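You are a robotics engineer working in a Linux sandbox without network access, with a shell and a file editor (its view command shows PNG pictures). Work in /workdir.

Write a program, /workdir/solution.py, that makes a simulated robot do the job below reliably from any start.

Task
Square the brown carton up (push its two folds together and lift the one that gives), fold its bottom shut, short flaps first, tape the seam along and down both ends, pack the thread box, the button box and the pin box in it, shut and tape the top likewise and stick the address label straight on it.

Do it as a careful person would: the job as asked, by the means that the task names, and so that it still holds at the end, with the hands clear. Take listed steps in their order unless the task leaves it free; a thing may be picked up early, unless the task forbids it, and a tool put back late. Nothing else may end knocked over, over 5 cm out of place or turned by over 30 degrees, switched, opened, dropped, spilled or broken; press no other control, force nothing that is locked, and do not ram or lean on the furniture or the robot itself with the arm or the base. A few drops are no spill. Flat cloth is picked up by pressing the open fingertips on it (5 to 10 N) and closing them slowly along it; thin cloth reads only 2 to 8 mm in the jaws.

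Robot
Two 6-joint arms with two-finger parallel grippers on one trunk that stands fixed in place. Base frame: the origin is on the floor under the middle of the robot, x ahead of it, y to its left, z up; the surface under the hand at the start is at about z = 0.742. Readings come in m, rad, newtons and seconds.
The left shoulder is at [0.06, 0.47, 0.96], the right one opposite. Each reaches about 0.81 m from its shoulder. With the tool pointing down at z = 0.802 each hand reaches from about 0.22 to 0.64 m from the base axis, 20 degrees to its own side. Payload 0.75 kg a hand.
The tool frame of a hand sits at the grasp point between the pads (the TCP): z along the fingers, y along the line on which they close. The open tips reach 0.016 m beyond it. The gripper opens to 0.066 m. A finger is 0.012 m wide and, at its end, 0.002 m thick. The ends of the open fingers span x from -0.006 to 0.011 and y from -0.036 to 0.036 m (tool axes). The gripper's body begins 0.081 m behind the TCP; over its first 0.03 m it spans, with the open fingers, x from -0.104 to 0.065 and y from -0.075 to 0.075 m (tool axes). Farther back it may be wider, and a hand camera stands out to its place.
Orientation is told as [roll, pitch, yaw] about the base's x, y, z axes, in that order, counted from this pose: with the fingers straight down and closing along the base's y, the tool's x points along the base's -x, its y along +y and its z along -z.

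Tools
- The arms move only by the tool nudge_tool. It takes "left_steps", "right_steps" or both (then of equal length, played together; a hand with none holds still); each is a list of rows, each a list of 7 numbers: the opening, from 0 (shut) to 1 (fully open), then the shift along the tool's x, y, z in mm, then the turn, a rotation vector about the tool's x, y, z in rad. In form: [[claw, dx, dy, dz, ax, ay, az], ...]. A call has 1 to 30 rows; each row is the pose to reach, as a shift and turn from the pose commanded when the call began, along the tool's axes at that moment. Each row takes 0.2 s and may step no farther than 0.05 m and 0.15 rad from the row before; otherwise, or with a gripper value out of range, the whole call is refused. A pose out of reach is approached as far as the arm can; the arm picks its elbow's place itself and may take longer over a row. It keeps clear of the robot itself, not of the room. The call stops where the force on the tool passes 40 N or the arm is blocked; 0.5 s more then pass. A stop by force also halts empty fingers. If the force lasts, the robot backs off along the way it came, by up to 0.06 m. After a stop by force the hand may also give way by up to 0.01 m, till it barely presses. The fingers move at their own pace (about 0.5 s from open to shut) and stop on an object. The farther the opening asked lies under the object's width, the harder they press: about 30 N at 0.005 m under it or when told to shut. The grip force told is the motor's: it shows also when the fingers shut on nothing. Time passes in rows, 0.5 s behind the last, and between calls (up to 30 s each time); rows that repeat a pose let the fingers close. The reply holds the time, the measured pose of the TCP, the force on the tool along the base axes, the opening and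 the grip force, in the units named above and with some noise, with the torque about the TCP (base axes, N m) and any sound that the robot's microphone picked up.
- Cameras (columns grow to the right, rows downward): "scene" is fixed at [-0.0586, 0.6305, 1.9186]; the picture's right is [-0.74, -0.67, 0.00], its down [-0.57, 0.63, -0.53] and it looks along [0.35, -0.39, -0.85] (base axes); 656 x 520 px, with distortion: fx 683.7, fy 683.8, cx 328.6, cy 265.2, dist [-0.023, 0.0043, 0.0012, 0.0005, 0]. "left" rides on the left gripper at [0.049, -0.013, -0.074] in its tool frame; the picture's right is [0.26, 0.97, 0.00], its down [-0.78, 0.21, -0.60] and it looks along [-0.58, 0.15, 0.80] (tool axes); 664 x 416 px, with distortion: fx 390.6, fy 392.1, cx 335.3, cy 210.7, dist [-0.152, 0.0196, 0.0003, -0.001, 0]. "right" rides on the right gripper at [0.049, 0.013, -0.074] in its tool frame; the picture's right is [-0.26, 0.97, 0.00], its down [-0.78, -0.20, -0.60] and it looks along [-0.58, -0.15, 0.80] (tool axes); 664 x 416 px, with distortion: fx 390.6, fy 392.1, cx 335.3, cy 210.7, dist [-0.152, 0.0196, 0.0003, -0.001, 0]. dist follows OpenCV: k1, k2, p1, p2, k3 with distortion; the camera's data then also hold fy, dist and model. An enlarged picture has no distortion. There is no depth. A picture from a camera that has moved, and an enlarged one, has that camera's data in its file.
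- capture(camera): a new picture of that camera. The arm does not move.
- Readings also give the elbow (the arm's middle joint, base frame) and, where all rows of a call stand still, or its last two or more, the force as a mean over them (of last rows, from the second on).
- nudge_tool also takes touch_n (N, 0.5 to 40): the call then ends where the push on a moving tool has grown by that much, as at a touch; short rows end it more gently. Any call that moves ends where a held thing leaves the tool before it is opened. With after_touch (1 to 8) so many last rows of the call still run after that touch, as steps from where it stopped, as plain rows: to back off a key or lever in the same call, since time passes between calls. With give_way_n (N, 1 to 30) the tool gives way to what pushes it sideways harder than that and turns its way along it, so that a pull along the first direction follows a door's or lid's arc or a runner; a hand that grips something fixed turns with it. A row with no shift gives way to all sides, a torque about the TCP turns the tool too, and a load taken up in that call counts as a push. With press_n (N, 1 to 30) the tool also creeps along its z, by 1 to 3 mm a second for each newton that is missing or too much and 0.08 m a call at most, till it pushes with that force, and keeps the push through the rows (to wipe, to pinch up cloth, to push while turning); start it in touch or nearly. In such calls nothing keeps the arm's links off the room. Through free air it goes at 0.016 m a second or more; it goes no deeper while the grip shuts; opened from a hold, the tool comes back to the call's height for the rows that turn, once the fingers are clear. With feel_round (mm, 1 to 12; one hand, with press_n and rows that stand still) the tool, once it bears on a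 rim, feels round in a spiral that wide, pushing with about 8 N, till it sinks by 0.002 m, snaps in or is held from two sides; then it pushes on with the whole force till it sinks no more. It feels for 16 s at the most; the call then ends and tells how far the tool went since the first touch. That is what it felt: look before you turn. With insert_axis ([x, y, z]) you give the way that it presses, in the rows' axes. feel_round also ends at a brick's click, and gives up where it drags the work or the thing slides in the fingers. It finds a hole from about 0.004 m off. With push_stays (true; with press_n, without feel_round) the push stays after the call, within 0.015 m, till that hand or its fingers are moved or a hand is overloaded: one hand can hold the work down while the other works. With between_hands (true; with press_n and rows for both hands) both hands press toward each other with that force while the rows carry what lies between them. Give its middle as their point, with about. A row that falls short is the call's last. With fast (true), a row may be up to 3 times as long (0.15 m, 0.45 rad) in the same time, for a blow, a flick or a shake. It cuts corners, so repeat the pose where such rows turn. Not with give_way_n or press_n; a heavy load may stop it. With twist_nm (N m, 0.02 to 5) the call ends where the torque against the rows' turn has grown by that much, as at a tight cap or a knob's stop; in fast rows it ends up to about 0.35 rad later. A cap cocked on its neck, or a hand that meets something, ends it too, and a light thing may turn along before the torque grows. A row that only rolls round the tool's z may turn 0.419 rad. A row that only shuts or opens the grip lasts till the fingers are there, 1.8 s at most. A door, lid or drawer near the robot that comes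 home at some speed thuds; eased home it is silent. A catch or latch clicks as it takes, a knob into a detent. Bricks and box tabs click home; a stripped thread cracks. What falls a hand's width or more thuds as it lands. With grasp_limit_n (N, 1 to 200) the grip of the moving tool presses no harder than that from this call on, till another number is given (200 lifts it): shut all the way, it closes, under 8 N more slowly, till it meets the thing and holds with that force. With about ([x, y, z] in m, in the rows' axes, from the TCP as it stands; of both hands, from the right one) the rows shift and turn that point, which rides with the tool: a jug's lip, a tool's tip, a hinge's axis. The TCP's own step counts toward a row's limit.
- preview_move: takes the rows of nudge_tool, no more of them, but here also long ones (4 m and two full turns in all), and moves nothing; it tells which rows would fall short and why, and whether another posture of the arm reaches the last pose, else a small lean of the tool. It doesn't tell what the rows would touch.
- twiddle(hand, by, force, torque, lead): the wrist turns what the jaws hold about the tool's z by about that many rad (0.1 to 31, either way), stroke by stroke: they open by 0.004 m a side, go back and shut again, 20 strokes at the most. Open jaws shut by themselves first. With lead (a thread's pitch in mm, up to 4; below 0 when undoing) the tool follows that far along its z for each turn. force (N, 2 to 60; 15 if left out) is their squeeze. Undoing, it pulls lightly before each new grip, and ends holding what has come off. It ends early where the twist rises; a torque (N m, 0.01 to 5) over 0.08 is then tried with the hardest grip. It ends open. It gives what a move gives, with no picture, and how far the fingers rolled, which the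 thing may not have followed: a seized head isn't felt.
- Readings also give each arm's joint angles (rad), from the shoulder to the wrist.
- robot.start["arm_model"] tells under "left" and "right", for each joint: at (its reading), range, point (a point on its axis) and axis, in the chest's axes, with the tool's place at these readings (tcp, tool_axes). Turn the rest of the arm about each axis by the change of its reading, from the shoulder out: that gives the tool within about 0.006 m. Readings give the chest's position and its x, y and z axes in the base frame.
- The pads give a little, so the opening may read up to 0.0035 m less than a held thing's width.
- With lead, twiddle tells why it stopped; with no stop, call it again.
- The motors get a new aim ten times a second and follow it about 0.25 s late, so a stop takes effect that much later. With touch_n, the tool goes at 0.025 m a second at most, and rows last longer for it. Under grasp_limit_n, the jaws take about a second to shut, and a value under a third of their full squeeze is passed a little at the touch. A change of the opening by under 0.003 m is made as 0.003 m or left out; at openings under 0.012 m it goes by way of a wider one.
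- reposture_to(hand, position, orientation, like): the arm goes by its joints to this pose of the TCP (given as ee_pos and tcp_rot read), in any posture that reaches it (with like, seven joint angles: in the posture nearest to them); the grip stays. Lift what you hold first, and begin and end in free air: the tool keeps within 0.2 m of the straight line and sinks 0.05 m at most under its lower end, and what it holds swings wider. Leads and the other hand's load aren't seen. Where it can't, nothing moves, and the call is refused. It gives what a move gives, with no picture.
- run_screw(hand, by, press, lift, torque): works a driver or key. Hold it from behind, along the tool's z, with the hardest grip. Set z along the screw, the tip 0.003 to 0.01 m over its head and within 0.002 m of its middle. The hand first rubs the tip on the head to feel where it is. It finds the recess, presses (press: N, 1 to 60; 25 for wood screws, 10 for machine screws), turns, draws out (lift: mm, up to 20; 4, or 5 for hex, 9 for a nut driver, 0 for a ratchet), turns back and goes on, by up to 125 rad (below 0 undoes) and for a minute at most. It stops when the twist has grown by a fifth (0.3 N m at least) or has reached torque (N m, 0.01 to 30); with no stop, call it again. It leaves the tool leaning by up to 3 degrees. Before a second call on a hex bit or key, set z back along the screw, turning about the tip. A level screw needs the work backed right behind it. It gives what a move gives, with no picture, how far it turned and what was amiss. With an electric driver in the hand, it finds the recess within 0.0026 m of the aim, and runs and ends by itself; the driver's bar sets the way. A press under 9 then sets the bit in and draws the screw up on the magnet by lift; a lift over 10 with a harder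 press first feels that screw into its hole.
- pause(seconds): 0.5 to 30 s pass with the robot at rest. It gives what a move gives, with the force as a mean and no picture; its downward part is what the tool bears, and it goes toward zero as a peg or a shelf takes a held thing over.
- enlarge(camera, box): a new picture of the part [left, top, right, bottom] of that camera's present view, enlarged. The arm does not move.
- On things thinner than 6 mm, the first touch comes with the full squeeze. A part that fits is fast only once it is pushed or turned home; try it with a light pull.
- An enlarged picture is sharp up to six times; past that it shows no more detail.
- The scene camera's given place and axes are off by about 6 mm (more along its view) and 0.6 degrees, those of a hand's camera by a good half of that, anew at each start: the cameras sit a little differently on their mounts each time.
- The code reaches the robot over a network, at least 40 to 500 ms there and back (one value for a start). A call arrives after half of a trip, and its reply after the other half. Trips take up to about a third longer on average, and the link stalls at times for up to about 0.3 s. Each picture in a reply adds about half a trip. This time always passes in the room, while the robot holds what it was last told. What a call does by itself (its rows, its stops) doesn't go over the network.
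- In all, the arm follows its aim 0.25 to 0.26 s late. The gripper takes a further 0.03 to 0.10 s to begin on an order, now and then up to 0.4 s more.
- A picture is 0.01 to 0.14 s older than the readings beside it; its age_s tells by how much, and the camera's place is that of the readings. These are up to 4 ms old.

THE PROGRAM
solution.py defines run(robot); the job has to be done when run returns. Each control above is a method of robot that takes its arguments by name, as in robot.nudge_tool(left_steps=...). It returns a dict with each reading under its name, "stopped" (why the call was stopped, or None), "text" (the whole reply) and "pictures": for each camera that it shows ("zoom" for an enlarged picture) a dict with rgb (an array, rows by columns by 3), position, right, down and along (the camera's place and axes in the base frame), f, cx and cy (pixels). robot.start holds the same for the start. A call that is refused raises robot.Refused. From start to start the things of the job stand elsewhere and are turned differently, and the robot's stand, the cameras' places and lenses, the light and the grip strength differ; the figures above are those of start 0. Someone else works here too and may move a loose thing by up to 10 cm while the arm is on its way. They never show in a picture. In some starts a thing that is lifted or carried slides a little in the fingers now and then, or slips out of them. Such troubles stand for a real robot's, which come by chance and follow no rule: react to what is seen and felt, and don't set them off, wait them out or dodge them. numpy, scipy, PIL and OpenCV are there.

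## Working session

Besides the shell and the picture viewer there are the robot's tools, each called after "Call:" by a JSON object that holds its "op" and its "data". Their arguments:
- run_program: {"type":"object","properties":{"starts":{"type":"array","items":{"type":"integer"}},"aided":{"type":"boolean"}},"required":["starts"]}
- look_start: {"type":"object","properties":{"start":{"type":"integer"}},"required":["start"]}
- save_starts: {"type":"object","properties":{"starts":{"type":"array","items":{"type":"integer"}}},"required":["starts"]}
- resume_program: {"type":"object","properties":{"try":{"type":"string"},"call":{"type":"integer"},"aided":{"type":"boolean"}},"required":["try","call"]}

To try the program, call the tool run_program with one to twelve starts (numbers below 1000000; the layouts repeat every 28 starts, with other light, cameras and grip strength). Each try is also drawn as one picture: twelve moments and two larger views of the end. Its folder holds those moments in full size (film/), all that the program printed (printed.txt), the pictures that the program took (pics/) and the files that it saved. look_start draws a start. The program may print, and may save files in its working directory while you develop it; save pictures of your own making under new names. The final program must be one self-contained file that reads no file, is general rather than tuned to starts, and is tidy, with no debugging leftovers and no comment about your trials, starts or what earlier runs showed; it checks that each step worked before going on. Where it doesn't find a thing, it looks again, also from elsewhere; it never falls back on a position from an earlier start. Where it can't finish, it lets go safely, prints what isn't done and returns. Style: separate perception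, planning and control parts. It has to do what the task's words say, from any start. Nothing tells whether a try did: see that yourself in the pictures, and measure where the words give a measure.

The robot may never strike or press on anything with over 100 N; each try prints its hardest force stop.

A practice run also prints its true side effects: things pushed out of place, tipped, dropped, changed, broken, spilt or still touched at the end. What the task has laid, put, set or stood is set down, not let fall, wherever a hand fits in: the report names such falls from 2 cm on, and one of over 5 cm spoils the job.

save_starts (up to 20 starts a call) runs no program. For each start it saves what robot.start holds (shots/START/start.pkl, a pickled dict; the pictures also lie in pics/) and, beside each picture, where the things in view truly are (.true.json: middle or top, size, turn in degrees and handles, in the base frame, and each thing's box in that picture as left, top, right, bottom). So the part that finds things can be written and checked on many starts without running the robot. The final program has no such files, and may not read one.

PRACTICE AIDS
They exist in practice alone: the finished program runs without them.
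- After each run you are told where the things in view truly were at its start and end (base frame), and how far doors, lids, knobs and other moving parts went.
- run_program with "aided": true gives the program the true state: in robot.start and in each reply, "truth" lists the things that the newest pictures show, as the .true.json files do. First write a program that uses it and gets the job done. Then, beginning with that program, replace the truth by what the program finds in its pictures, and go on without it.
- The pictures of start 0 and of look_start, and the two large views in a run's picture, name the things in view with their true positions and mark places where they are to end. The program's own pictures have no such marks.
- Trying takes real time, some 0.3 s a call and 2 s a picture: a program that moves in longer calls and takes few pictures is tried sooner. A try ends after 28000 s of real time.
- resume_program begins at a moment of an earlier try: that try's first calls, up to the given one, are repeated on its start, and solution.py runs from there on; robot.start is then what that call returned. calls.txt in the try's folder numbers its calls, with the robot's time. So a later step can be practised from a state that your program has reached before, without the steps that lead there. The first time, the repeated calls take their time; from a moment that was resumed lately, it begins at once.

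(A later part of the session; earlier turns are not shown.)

```bash
cd /workdir; cat src/10_geometry.py src/20_arm.py src/50_planning.py src/55_paths.py
```

```text
"""Squares up a flat carton, shuts and tapes its bottom, packs it, shuts, tapes and labels it.

The file has five parts: geometry and the model of the arms, perception (pictures to the places
of things), planning (places to hand paths), control (hand paths to calls of the robot) and the
job itself, in which every step is looked at and repeated until it has worked.
Lengths are in metres, forces in newtons and angles in degrees, save joint angles and rotation
vectors, which are in radians.
"""
import itertools
from typing import NamedTuple

import cv2
import numpy as np
from scipy.optimize import least_squares
from scipy.spatial.transform import Rotation

# ======================================================================================
# Geometry
# ======================================================================================

X, Y, Z = np.eye(3)
ZERO = np.zeros(3)
LEVEL = np.eye(3)
HOME = (ZERO, LEVEL)
DOWN = np.diag([-1.0, 1.0, -1.0])


class Trouble(Exception):
    """A step did not go as it should."""


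def vec(*parts):
    return np.array(parts, float)


def norm(v):
    return np.linalg.norm(v, axis=-1)


def unit(v):
    return v / np.maximum(norm(v), 1e-12)[..., None]


def dot(a, b):
    return np.einsum("...i,...i->...", a, b)


def turned(R, v):
    return np.einsum("...ij,...j->...i", R, v)


def rot(vector):
    return cv2.Rodrigues(np.asarray(vector, float))[0]


def rotvec(R):
    return Rotation.from_matrix(R).as_rotvec()


def about(axis, angle):
    """Rotations by angles in radians about the coordinate axis with this index."""
    i, j = (axis + 1) % 3, (axis + 2) % 3
    R = np.zeros(np.shape(angle) + (3, 3))
    R[..., axis, axis] = 1
    R[..., i, i] = R[..., j, j] = np.cos(angle)
    R[..., j, i] = np.sin(angle)
    R[..., i, j] = -R[..., j, i]
    return R


def turn(axis, degrees):
    return rot(np.radians(degrees) * axis)


def heading(v):
    return np.degrees(np.arctan2(v[1], v[0]))


def slope(v):
    return np.degrees(np.arcsin(np.clip(v[2] / norm(v), -1, 1)))


def blend(a, b, degrees):
    """The direction that lies so many degrees from a toward b, which is square to a."""
    return np.cos(np.radians(degrees)) * a + np.sin(np.radians(degrees)) * b


def bearing(degrees):
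    return blend(X, Y, degrees)


def wrap(angle, period=360.0):
    return (angle + period / 2) % period - period / 2


def axes_from(z, y):
    z = unit(z)
    y = unit(y - z * (y @ z))
    return np.column_stack([np.cross(y, z), y, z])


def aimed(toward, tilt, roll=0.0):
    """Tool axes that lean from straight down by tilt, the tips toward a heading."""
    return turn(Z, toward) @ turn(Y, -tilt) @ DOWN @ turn(Z, roll)


def ramp(x, start, end):
    return np.clip((x - start) / (end - start), 0, 1)


class Block(NamedTuple):
    """An obstacle."""
    centre: np.ndarray
    half: np.ndarray
    axes: np.ndarray = LEVEL

    def distance(self, points):
        beyond = np.abs((points - self.centre) @ self.axes) - self.half
        return norm(np.maximum(beyond, 0)) + np.minimum(beyond.max(-1), 0)


class Goal(NamedTuple):
    """A pose of a hand with its opening and the force it is to exert; None keeps what is."""
    p: np.ndarray = None
    R: np.ndarray = None
    grip: float = None
    push: np.ndarray = None

    def by(self, shift=ZERO, **changes):
        return self._replace(p=self.p + shift, **changes)


def between(a, b, share):
    return b._replace(p=a.p + share * (b.p - a.p), R=a.R @ rot(share * rotvec(a.R.T @ b.R)))
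# ======================================================================================
# Model of the arms
# ======================================================================================

SIDES = LEFT, RIGHT = "left", "right"
OTHER = {LEFT: RIGHT, RIGHT: LEFT}
SHOULDER = {LEFT: vec(0.06, 0.47, 0.96), RIGHT: vec(0.06, -0.47, 0.96)}
UPPER_ARM, FOREARM, HAND_LENGTH, UPPER_ARM_BEND = 0.3058, 0.3, 0.2, 0.196
JOINT_LOW = vec(-1.9, -1.815, 0.1, -3.05, -1.83, -3.05)
JOINT_HIGH = vec(1.9, 1.2217, 3.1, 3.05, 2.199, 3.05)
JOINT_WEIGHT = vec(0.5, 0.5, 0.4, 0.2, 0.25, 0.12)
JOINT_STIFFNESS = vec(75, 330, 400, 75, 165, 25)
JOINT_FRICTION = vec(0.003, 0.0037, 0.0037, 0.004, 0.004, 0.004)
JOINT_DRAG = vec(0.15, 0.5, 0.4, 0.1, 0.15, 0.1)
NEUTRAL = vec(0, 0, 1.5, 0, 1, 0)
TIP = 0.016
JAW = 0.066
CAMERA_PLACE = {LEFT: vec(0.049, -0.013, -0.074), RIGHT: vec(0.049, 0.013, -0.074)}
CAMERA_AXES = {LEFT: axes_from(vec(-0.58, 0.15, 0.8), vec(-0.78, 0.21, -0.6)),
               RIGHT: axes_from(vec(-0.58, -0.15, 0.8), vec(-0.78, -0.2, -0.6))}


class Chain:
    """Where the links of an arm are at joint angles q, of shape (..., 6)."""

    def __init__(self, side, q):
        self.side = side
        self.base = about(2, q[..., 0])
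        self.fore = self.base @ about(1, q[..., 1] + q[..., 2])
        self.rolled = self.fore @ about(2, q[..., 3])
        self.R = self.rolled @ about(1, q[..., 4]) @ about(2, q[..., 5])
        upper = self.base @ about(1, q[..., 1] + UPPER_ARM_BEND)
        self.elbow = SHOULDER[side] + UPPER_ARM * upper[..., 2]
        self.wrist = self.elbow + FOREARM * self.fore[..., 2]
        self.p = self.wrist + HAND_LENGTH * self.R[..., 2]
        self.shoulder = np.broadcast_to(SHOULDER[side], self.p.shape)

    def torques(self, point, force):
        """Joint torques that a force at a point of the hand amounts to."""
        axes = (self.base[..., 2], self.base[..., 1], self.base[..., 1], self.fore[..., 2],
                self.rolled[..., 1], self.R[..., 2])
        pivots = (self.shoulder, self.shoulder, self.elbow, self.wrist, self.wrist, self.wrist)
        return np.stack([dot(a, np.cross(point - o, force)) for a, o in zip(axes, pivots)], -1)

    def weight_torques(self, load, load_centre):
        masses = ((0.79, self.shoulder + 0.69 * (self.elbow - self.shoulder), 2),
                  (0.73, self.elbow + 0.62 * (self.wrist - self.elbow), 4),
                  (0.705, self.wrist + self.R @ vec(-0.008, 0, 0.1), 6),
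                  (load, self.p + self.R @ load_centre, 6))
        return sum(self.torques(centre, -9.81 * mass * Z) * (np.arange(6) < joints)
                   for mass, centre, joints in masses)

    def balls(self, grip, cargo=None):
        """Centres and radii of balls that cover the hand, what it carries and the forearm."""
        hand = hand_balls(self.side, grip)
        if cargo is not None:
            hand = np.vstack([hand, cargo])
        along = np.linspace(0, 0.85, 7)[:, None]
        forearm = self.elbow[..., None, :] + along * (self.wrist - self.elbow)[..., None, :]
        centres = self.p[..., None, :] + hand[:, :3] @ np.swapaxes(self.R, -1, -2)
        return np.concatenate([centres, forearm], -2), np.r_[hand[:, 3], np.full(7, 0.036)]

    def silhouette(self, grip):
        """Balls that cover the whole arm, for telling where it may show in a picture."""
        centres, radii = self.balls(grip)
        along = np.linspace(0, 1, 6)[:, None]
        foot = (self.shoulder - 0.08 * Z)[..., None, :]
        upper = foot + along * (self.elbow[..., None, :] - foot)
        return np.concatenate([centres, upper], -2), np.r_[radii, np.linspace(0.1, 0.055, 6)]


def hand_balls(side, grip):
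    finger = ((0.003, 0.001, 0.011, 0.006), (0.002, 0.003, -0.002, 0.01),
              (0.002, 0.005, -0.018, 0.014), (0.001, 0.008, -0.038, 0.02),
              (0.0, 0.008, -0.06, 0.024))
    return np.array(
        [(x, sign * (JAW / 2 * grip + y), z, r) for sign in (-1, 1) for x, y, z, r in finger]
        + [(x, y, -0.093, 0.019) for x in (-0.016, 0.017) for y in np.linspace(-0.062, 0.062, 5)]
        + [(0.05, CAMERA_PLACE[side][1], -0.082, 0.019), (-0.096, 0, -0.116, 0.031),
           (-0.056, 0, -0.11, 0.025)]
        + [(0, 0, z, 0.042) for z in (-0.135, -0.168, -0.2)])


def posture(side, p, R):
    """Joint angles for tool poses, with the wrist bent forward; NaN where out of reach."""
    wrist = p - HAND_LENGTH * R[..., 2] - SHOULDER[side]
    azimuth = np.arctan2(wrist[..., 1], wrist[..., 0])
    out, up, span = norm(wrist[..., :2]), wrist[..., 2], norm(wrist)
    cosine = (UPPER_ARM ** 2 + span ** 2 - FOREARM ** 2) / (2 * UPPER_ARM * span)
    upper = np.arctan2(out, up) - np.arccos(np.where(np.abs(cosine) < 1, cosine, np.nan))
    fore = np.arctan2(out - UPPER_ARM * np.sin(upper), up - UPPER_ARM * np.cos(upper))
    M = np.swapaxes(about(2, azimuth) @ about(1, fore), -1, -2) @ R
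    elbow = (fore - upper) % (2 * np.pi)
    return np.stack([azimuth, upper - UPPER_ARM_BEND, elbow + UPPER_ARM_BEND,
                     np.arctan2(M[..., 1, 2], M[..., 0, 2]),
                     np.arccos(np.clip(M[..., 2, 2], -1, 1)),
                     np.arctan2(M[..., 2, 1], -M[..., 2, 0])], -1)


def nearest_form(q, near):
    """Of the joint angles that give the same tool pose as q, those nearest to near."""
    flipped = q * vec(1, 1, 1, 1, -1, 1) + vec(0, 0, 0, np.pi, 0, np.pi)
    a, b = wrap(q - near, 2 * np.pi), wrap(flipped - near, 2 * np.pi)
    return near + np.where((np.abs(b).sum(-1) < np.abs(a).sum(-1))[..., None], b, a)


def joint_path(side, p, R, start=None):
    """Unbroken joint angles for the poses along the last leading axis of p and R."""
    q = posture(side, p, R)
    previous = q[..., 0, :] if start is None else start
    for i in range(q.shape[-2]):
        previous = q[..., i, :] = nearest_form(q[..., i, :], previous)
    return q


def joint_room(q):
    """Distance in radians from the nearest joint limit; negative where out of reach."""
    return np.nan_to_num(np.minimum(q - JOINT_LOW, JOINT_HIGH - q).min(-1), nan=-1.0)


def joint_distance(a, b):
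    return norm((a - b) * JOINT_WEIGHT)


def tips_at(point, R, grip=None, push=None):
    return Goal(point - TIP * R[:, 2], R, grip, push)


def within_reach(side, point, R, offset=TIP * Z, reach=0.583):
    """Leans R about the tool point at offset, which lies at point, until the arm reaches."""
    for _ in range(60):
        back = -R @ (offset + HAND_LENGTH * Z)
        wrist = point + back - SHOULDER[side]
        if norm(wrist) <= reach:
            break
        R = rot(0.015 * unit(np.cross(wrist, back))) @ R
    return R
# ======================================================================================
# Planning: free ways and places to look from
# ======================================================================================

TABLE = Block(vec(0.7, 0, TABLE_Z - 0.2), vec(0.5, 1.2, 0.2))
STAND = Block(vec(-0.022, 0, 0.633), vec(0.2, 0.7, 0.2))
CLUTTER = Block(vec(0.7, 0, TABLE_Z), vec(0.5, 0.7, 0.08))


def backdrop(x):
    """Where the leaning poster may be as long as it is only known to stand beyond x."""
    axes = turn(Y, 28)
    return Block(vec(x, 0.1, TABLE_Z) + axes @ vec(0.2, 0, 0.15), vec(0.2, 0.33, 0.17), axes)


def poster_block(poster):
    return Block(poster.point(vec(0.145, 0, -0.045)), vec(0.175, 0.235, 0.055), poster.R)


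class Obstacles:
    """Blocks, and the balls of the other arm."""

    def __init__(self, blocks, balls=None):
        self.centres, self.halves, self.axes = (np.array(column) for column in zip(*blocks))
        self.balls = balls

    def gap(self, centres, radii):
        """The least distance from each set of balls, of shape (..., balls, 3)."""
        local = centres @ np.hstack(self.axes) - np.einsum("bi,bij->bj", self.centres,
                                                           self.axes).ravel()
        beyond = np.abs(local.reshape(*centres.shape[:-1], -1, 3)) - self.halves
        outside = np.maximum(beyond, 0)
        gaps = (np.sqrt(dot(outside, outside)) + np.minimum(beyond.max(-1), 0)).min(-1)
        gap = (gaps - radii).min(-1)
        if self.balls is not None:
            gap = np.minimum(gap, gap_between((centres, radii), self.balls))
        return np.nan_to_num(gap, nan=-1.0)


def gap_between(a, b):
    squares = (dot(a[0], a[0])[..., None] + dot(b[0], b[0])[..., None, :]
               - 2 * a[0] @ np.swapaxes(b[0], -1, -2))
    return (np.sqrt(np.maximum(squares, 0)) - a[1][:, None] - b[1]).min((-1, -2))


def blocked_share(eyes, targets, balls):
    """The share of the targets that the balls hide from each eye."""
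    rays = targets - eyes[..., None, :]
    centres = balls[0] - eyes[..., None, :]
    along = unit(rays) @ np.swapaxes(centres, -1, -2)
    aside = dot(centres, centres)[..., None, :] - along ** 2
    return ((aside < balls[1] ** 2) & (along > 0) & (along < norm(rays)[..., None])).any(-1).mean(-1)


def around(point, radius):
    return point + radius * np.array([ZERO, X, -X, Y, -Y, 0.6 * Z, 0.5 * (X + Y), 0.5 * (X - Y),
                                      -0.5 * (X + Y), 0.5 * (Y - X)])


def plan_route(hand, goal, obstacles, room=0.025):
    """Goals that take the hand from where it is to the goal, round the obstacles."""
    side, start = hand.side, hand.aimed_q
    end = posture(side, goal.p, goal.R)
    if joint_room(end) < 0:
        raise Trouble(f"the {side} hand cannot reach {goal.p.round(3)}")
    grip = hand.aim.grip if goal.grip is None else goal.grip

    def gaps(q):
        return obstacles.gap(*Chain(side, q).balls(max(grip, hand.aim.grip), hand.cargo))

    at_start, at_end = gaps(np.array([start, end])) - 0.002

    def free(a, b):
        q = np.linspace(a, b, int(joint_distance(a, b) / 0.012) + 2)
        need = np.minimum(at_start + 0.15 * joint_distance(q, start),
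                          at_end + 0.15 * joint_distance(q, end))
        if hand.upright is not None and (Chain(side, q).R @ hand.upright)[:, 2].min() < -0.25:
            return False
        return (gaps(q) >= np.minimum(need, room)).all()

    corners = [start, end] if free(start, end) else search_way(start, end, free)
    if corners is None:
        raise Trouble(f"the {side} hand finds no free way to {goal.p.round(3)}")
    q = np.vstack([np.linspace(a, b, int(max(joint_distance(a, b) / 0.03,
                                             np.abs(a - b).max() / 0.12)) + 2)[1:]
                   for a, b in zip(corners, corners[1:])])
    chain = Chain(side, q)
    return [Goal(p, R, grip, ZERO) for p, R in zip(chain.p, chain.R)]


def search_way(start, end, free):
    """Grows a tree from either end until they meet, then cuts the corners of the way."""
    random = np.random.default_rng(0)
    low, high = JOINT_LOW + 0.08, JOINT_HIGH - 0.06
    low[2], low[4] = 0.3, 0.2
    trees = [[[start]], [[end]]]
    for attempt in range(2500):
        mine, theirs = trees[attempt % 2], trees[1 - attempt % 2]
        q = start + (end - start) * random.random()
        q = np.clip(q + random.normal(size=6) * (0.06 + attempt / 4000) / JOINT_WEIGHT, low, high)
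        branch = mine[joint_distance(np.array([b[-1] for b in mine]), q).argmin()]
        q = branch[-1] + (q - branch[-1]) * min(1, 0.12 / joint_distance(q, branch[-1]))
        if not free(branch[-1], q):
            continue
        mine.append(branch + [q])
        facing = theirs[joint_distance(np.array([b[-1] for b in theirs]), q).argmin()]
        if free(q, facing[-1]):
            way = (mine[-1] + facing[::-1])[::-1 if attempt % 2 else 1]
            break
    else:
        return None
    for attempt in range(40):
        i, j = np.sort(random.integers(0, len(way) - 1, 2))
        a = way[i] + (way[i + 1] - way[i]) * random.random() * (attempt % 2)
        b = way[j + 1] + (way[j] - way[j + 1]) * random.random() * (attempt % 2)
        if i < j and free(a, b):
            way = way[:i + 1] + [a, b] * (attempt % 2) + way[j + 1:]
    return way


def easy(q):
    """Whether postures are well within the joints' limits and away from a straight wrist."""
    return (joint_room(q) > 0.12) & (q[..., 2] > 0.4) & (q[..., 4] > 0.3)


def camera_postures(hand, targets, directions, distances, obstacles, random):
    """Free postures in which the hand's camera sees a target over the fingertips."""
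    x = unit(np.cross(directions, random.normal(size=directions.shape)))
    camera = np.stack([x, np.cross(directions, x), directions], -1) @ turn(X, -5)
    R = camera @ CAMERA_AXES[hand.side].T
    eyes = targets - distances[:, None] * directions
    q = posture(hand.side, eyes - R @ CAMERA_PLACE[hand.side], R)
    usable = np.flatnonzero(easy(q))
    usable = usable[obstacles.gap(*Chain(hand.side, q[usable]).balls(1.0, hand.cargo)) > 0.03]
    if not len(usable):
        raise Trouble(f"the {hand.side} camera has no place to look from")
    return q[usable], eyes[usable], usable


def posture_goal(side, q, grip=None):
    chain = Chain(side, q)
    return Goal(chain.p, chain.R, grip)


def plan_look(hand, targets, direction, distance, obstacles, scene_eye):
    """A goal from which the hand's camera sees the targets, roughly along a direction."""
    random = np.random.default_rng(0)
    directions = unit(unit(direction) + random.normal(size=(1500, 3)) * 0.3)
    factors = random.uniform(0.8, 1.4, len(directions))
    q, eyes, used = camera_postures(hand, targets.mean(0), directions, distance * factors,
                                    obstacles, random)
    cost = (joint_distance(q, hand.aimed_q) + 1.2 * norm(directions[used] - unit(direction))
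            + 0.7 * np.abs(factors[used] - 1) + blocked_share(eyes, targets, obstacles.balls)
            + 0.6 * blocked_share(scene_eye, targets, Chain(hand.side, q).silhouette(1.0)))
    return posture_goal(hand.side, q[cost.argmin()], 1.0 if hand.cargo is None else None)


def plan_rest(hand, targets, obstacles, scene_eye):
    """A goal to the side of the work from which the arm hides little of the targets."""
    sign = 1 if hand.side == LEFT else -1
    poses = [(SHOULDER[hand.side] + out * bearing(sign * angle) + up * Z, aimed(sign * angle, tilt))
             for angle in (0, 15, 30, 45, 60) for out, up, tilt in ((0.24, 0.04, 10), (0.33, 0.1, 30))]
    q = posture(hand.side, *map(np.array, zip(*poses)))
    chain = Chain(hand.side, q)
    cost = (blocked_share(scene_eye, targets, chain.silhouette(1.0)) + 0.02 * np.abs(q[:, 0])
            + 9 * ~easy(q) + 9 * (obstacles.gap(*chain.balls(1.0, hand.cargo)) < 0.03))
    return posture_goal(hand.side, q[cost.argmin()])


def plan_calibration(hand, mat, obstacles, count, seed):
    """Goals from which the camera sees the mat in postures that tell the arm's errors apart."""
    random = np.random.default_rng(seed)
    directions = unit(random.normal(size=(1200, 3)) * vec(0.45, 0.45, 0) - Z)
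    targets = mat.p + random.normal(size=directions.shape) * vec(0.02, 0.03, 0)
    q = camera_postures(hand, targets, directions, random.uniform(0.27, 0.4, len(targets)),
                        obstacles, random)[0]
    chain = Chain(hand.side, q)
    levers = np.stack([chain.torques(mat.p, force) for force in LEVEL], 1)
    turns = np.stack([chain.torques(mat.p + a, b) - chain.torques(mat.p, b)
                      for a, b in ((X, Y), (Y, Z), (Z, X))], 1)
    mount = np.concatenate([chain.R, np.zeros_like(chain.R)], 1)
    shift = np.broadcast_to(np.eye(6)[:, [0, 1, 3]], mount.shape)
    slopes = np.concatenate([np.concatenate([levers, 0.2 * turns], 1), 0.2 * mount, shift], 2)
    gains = np.swapaxes(slopes, 1, 2) @ slopes
    known, chosen = 1e-3 * np.eye(12), []
    for _ in range(count):
        merit = np.linalg.slogdet(known + gains)[1]
        merit[chosen] = -np.inf
        chosen.append(merit.argmax())
        known = known + gains[chosen[-1]]
    goals, here = [], hand.aimed_q
    while chosen:
        here = q[chosen.pop(joint_distance(q[chosen], here).argmin())]
        goals.append(posture_goal(hand.side, here, 1.0))
    return goals
# ======================================================================================
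# Planning: the paths of the hands for each step, and the places to work at
# ======================================================================================

def strain(paths, obstacles, cargo=None):
    """0 for paths that are easy and clear when played together, 1 or more if they are not safe."""
    margins, balls = [], []
    for side, path in paths.items():
        q = joint_path(side, np.array([goal.p for goal in path]),
                       np.array([goal.R for goal in path]))
        if np.isnan(q).any():
            return 20.0
        balls.append(Chain(side, q).balls(max(goal.grip for goal in path), cargo))
        margins += [joint_room(q).min() / 0.15, (q[:, 2].min() - 0.4) / 0.25,
                    (np.abs(q[:, 4]).min() - 0.08) / 0.22, obstacles.gap(*balls[-1]).min() / 0.02]
    if len(balls) == 2:
        margins.append((gap_between(*balls).min() + 0.004) / 0.015)
    return min(20.0, (np.maximum(1 - np.array(margins), 0) ** 2).sum())


def both(pairs):
    """Turns a list of goals for both hands into a path for each hand."""
    return {side: [pair[side] for pair in pairs] for side in SIDES}


def easiest(side, paths, obstacles, cargo=None):
    """The least strained of the paths, which come in order of preference, and its strain."""
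    best, least = None, np.inf
    for rank, path in enumerate(paths):
        if 0.02 * rank >= least:
            break
        cost = strain({side: path}, obstacles, cargo) + 0.02 * rank
        if cost < least:
            best, least = path, cost
    return best, least


def footprint(thing, height=0.01):
    """Small balls along the outline of a thing's solids on the table."""
    points = thing.edge_points(slice(None, None, 3))
    points = points[points[:, 2] < TABLE_Z + 0.08]
    return np.c_[points[:, :2], np.full(len(points), TABLE_Z + height)], np.zeros(len(points))


def glide(a, b, share):
    """The thing a on its way to the place of b, turning about its middle."""
    middle = a.R.T @ (a.edge_points(slice(None)).mean(0) - a.p)
    R = rot(share * rotvec(b.R @ a.R.T)) @ a.R
    return a.at(a.point(middle) + share * (b.point(middle) - a.point(middle)) - R @ middle, R)


# ---- sliding, squaring and standing up the carton ----

CLOSING_PLACE, PACKING_PLACE = vec(0.41, -0.04, -30), vec(0.41, 0.05, -105)
TIP_RISES = ((0.0015, 0.006), (0.0025, 0.007), (0.0005, 0.005))
PRISING = ((5, 0), (9, 0.003), (12, 0.007), (14, 0.012), (14, 0.02), (13, 0.03))
OPENING = ((16, 0, 12, 24), (30, 0, 10, 28), (40, 0, 8, 32), (55, 0, 6, 38), (70, 0, 5, 40))
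OVERFOLDING = ((85, 12, 4, 40), (100, 25, 4, 40), (115, 40, 4, 40), (128, 53, 4, 40),
               (138, 63, 4, 40))
LAYING_BACK = ((125, 50, 3, 40), (112, 30, 2, 42), (102, 15, 1, 46), (96, 4, 0, 48), (90, 0, 0, 46))


def at_folds(carton, corner, lift, squeeze, tilt, out=0.0):
    """Both hands' shut tips at the folds, as the carton opens and rolls up by the angle lift."""
    u = carton.u
    pivot = carton.p + LENGTH / 2 * u
    arms = {LEFT: LENGTH * blend(-u, Z, lift) - (0.003 + out) * u - CARD * Z,
            RIGHT: WIDTH * blend(u, Z, corner - lift) + (0.003 + out) * u - 0.002 * Z}
    push = squeeze * unit(arms[RIGHT] - arms[LEFT])
    turns = {LEFT: aimed(heading(u), max(tilt, 40), -90), RIGHT: aimed(heading(-u), tilt, 90)}
    return {side: tips_at(pivot + arms[side], turns[side], 0.0, sign * push)
            for side, sign in zip(SIDES, (1, -1))}


def beside_fold(side, carton, mat):
    """Where a hand's tips stand on the mat or the table, well off its edge; and the height there."""
    for out in (0.007, 0.019):
        goal = at_folds(carton, 2, 0, 0, 24, out)[side]
        tips = goal.p + TIP * goal.R[:, 2]
        beyond = (np.abs((tips - mat.p) @ mat.R)[:2] - MAT_HALF).max()
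        if abs(beyond) > 0.006:
            break
    ground = MAT_Z if beyond < 0 else TABLE_Z
    return goal.by((ground - tips[2]) * Z), ground


def standing_up_paths(carton, target):
    """Ways to take the lying carton by its upper wall, with a level hand, and stand it up."""
    roof = carton.p + WIDTH * blend(carton.u, carton.v, carton.corner_angle) + CARD / 2 * Z
    R = target.R @ carton.R.T
    for (swing, spot), roll in itertools.product(
            ((0, -0.04), (15, -0.04), (15, 0), (30, 0), (30, 0.04), (40, 0.04)), (1, -1)):
        inward = blend(-carton.R[:, 2], carton.u, swing)
        grasp = tips_at(roof + spot * carton.u + 0.033 * carton.R[:, 2],
                        axes_from(inward, roll * Z), 0.5, ZERO)
        lifted = grasp.by(0.07 * Z, grip=0.0)
        end = Goal(target.centre + R @ (grasp.p - carton.centre), R @ grasp.R, 0.0, ZERO)
        yield [grasp.by(-0.11 * inward), grasp, lifted,
               between(lifted, end.by(0.025 * Z), 0.5).by(0.03 * Z), end.by(0.025 * Z),
               end.by(0.003 * Z)]


def squaring_paths(carton):
    stages = [(2, 0, 0, 24, 0.012), OPENING[1], OPENING[4], OVERFOLDING[-1], LAYING_BACK[-2]]
    return both([at_folds(carton, *stage) for stage in stages])


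def flat_place_cost(carton, fixed, mat):
    cost = strain(squaring_paths(carton), fixed)
    cost += ramp(fixed.gap(*footprint(carton)), 0.025, 0) ** 2
    if cost < 3:
        standing = standing_carton(CLOSING_PLACE[:2], CLOSING_PLACE[2])
        cost += easiest(LEFT, standing_up_paths(carton.with_joints(0, 88), standing), fixed)[1]
    folds = np.abs(carton.p + np.outer((-0.11, 0.25), carton.u) - mat.p)
    lever = max(abs((carton.p - SHOULDER[side]) @ carton.R[:, 2]) for side in SIDES)
    return (cost + 8 * np.maximum(folds[:, 0] - 0.1, 0).sum() + np.maximum(folds[:, 1] - 0.19, 0).sum()
            + 10 * max(lever - 0.5, 0))


def plan_flat_place(carton, fixed, mat):
    """A place for the flat carton, not far from where it lies, at which it can be squared up."""
    trials = [lying_carton(x, y, yaw) for x in np.arange(0.36, 0.57, 0.02)
              for y in np.arange(0.04, 0.27, 0.02) for yaw in range(-110, -59, 10)]

    def effort(trial):
        return (0.5 * norm(trial.p - carton.p) + 0.1 * norm(rotvec(trial.R @ carton.R.T))
                + 0.3 * np.abs(trial.u[0]))

    best, least = None, np.inf
    for trial in sorted(trials, key=effort):
        if effort(trial) >= least:
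            break
        cost = effort(trial) + flat_place_cost(trial, fixed, mat)
        if cost < least and min(fixed.gap(*footprint(glide(carton, trial, share)))
                                for share in (0.25, 0.5, 0.75)) > 0.004:
            best, least = trial, cost
    if best is None:
        raise Trouble("there is no room to square the carton up")
    return best


def plan_slide(carton, target, obstacles, press):
    """Paths on which both hands press on the flat carton and slide it all or part of the way."""
    spots = [vec(s, 0.008, w) for s in np.linspace(-0.07, 0.21, 8) for w in (0, -0.04, 0.04, -0.085, 0.085)]
    pairs = sorted(itertools.permutations(range(len(spots)), 2),
                   key=lambda pair: -min(norm(spots[pair[0]] - spots[pair[1]]), 0.25)
                   + abs(spots[pair[0]][2]) + abs(spots[pair[1]][2]))
    for part in (1, 0.6, 0.4, 0.25):
        stages = [glide(carton, target, part * share) for share in np.linspace(0, 1, 5)]
        paths = {}
        for side, (index, spot) in itertools.product(SIDES, enumerate(spots)):
            points = [stage.point(spot) for stage in stages]
            path = [tips_at(point, aimed(heading(point - SHOULDER[side]), 22), 0.0, -press * Z)
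                    for point in points]
            if strain({side: path}, obstacles) < 0.3:
                paths[side, index] = path
        for left, right in pairs:
            if (LEFT, left) in paths and (RIGHT, right) in paths and norm(spots[left] - spots[right]) > 0.17:
                pair = {LEFT: paths[LEFT, left], RIGHT: paths[RIGHT, right]}
                if strain(pair, obstacles) < 0.6:
                    return pair
    raise Trouble("the hands cannot get at the flat carton")


def room_needed(carton, target):
    """Balls that cover where the flat carton slides and where the left hand works on it."""
    path = squaring_paths(target)[LEFT]
    q = joint_path(LEFT, np.array([goal.p for goal in path]), np.array([goal.R for goal in path]))
    centres, radii = Chain(LEFT, q).balls(0.0)
    swept = [footprint(glide(carton, target, share)) for share in np.linspace(0, 1, 9)]
    return (np.vstack([*centres] + [balls[0] for balls in swept]),
            np.concatenate([radii] * len(q) + [balls[1] for balls in swept]))


# ---- the boxes ----

def box_balls(name):
    length, width, height = BOX_SIZES[name]
    return np.array([(x, 0, 0, np.hypot(width, height) / 2)
                     for x in np.linspace(-1, 1, 3) * (length - width) / 2])


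def box_grasps(box, size, along, tilts):
    """Paths down to a box from either end, to take it so far along from its middle."""
    for tilt, sign in itertools.product(tilts, (1, -1)):
        ahead = sign * box.R[:, 0]
        point = box.p + along * ahead + (size[2] / 2 - 0.016) * Z
        goal = tips_at(point, within_reach(LEFT, point + 0.06 * Z, aimed(heading(ahead), tilt), reach=0.595), 1.0, ZERO)
        yield [goal.by(0.06 * Z), goal]


def plan_parking(box, hand, keep_clear, obstacles, mat):
    """A path on which the hand sets the box that it holds down out of the way."""
    trials = [box.at(vec(x, y, box.p[2]), turn(Z, angle) @ box.R)
              for x in np.arange(mat.p[0] - 0.09, 0.62, 0.025)
              for y in np.arange(0.28, mat.p[1] + 0.54, 0.025) for angle in range(-60, 61, 30)]
    trials.sort(key=lambda trial: norm(trial.p - box.p) + 0.1 * np.abs(trial.R[1, 0]))
    for room in (0.04, 0.02):
        for trial in trials:
            if min(Obstacles(trial.blocks()).gap(*keep_clear) + 0.015, obstacles.gap(*footprint(trial))) > room:
                R = trial.R @ hand.held.R.T
                goal = Goal(trial.p - R @ hand.held.p, R, 1.0, ZERO)
                if strain({LEFT: [goal.by(0.05 * Z), goal]}, obstacles) < 0.2:
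                    return goal._replace(grip=None)
    raise Trouble("there is no room to set a box aside")
```

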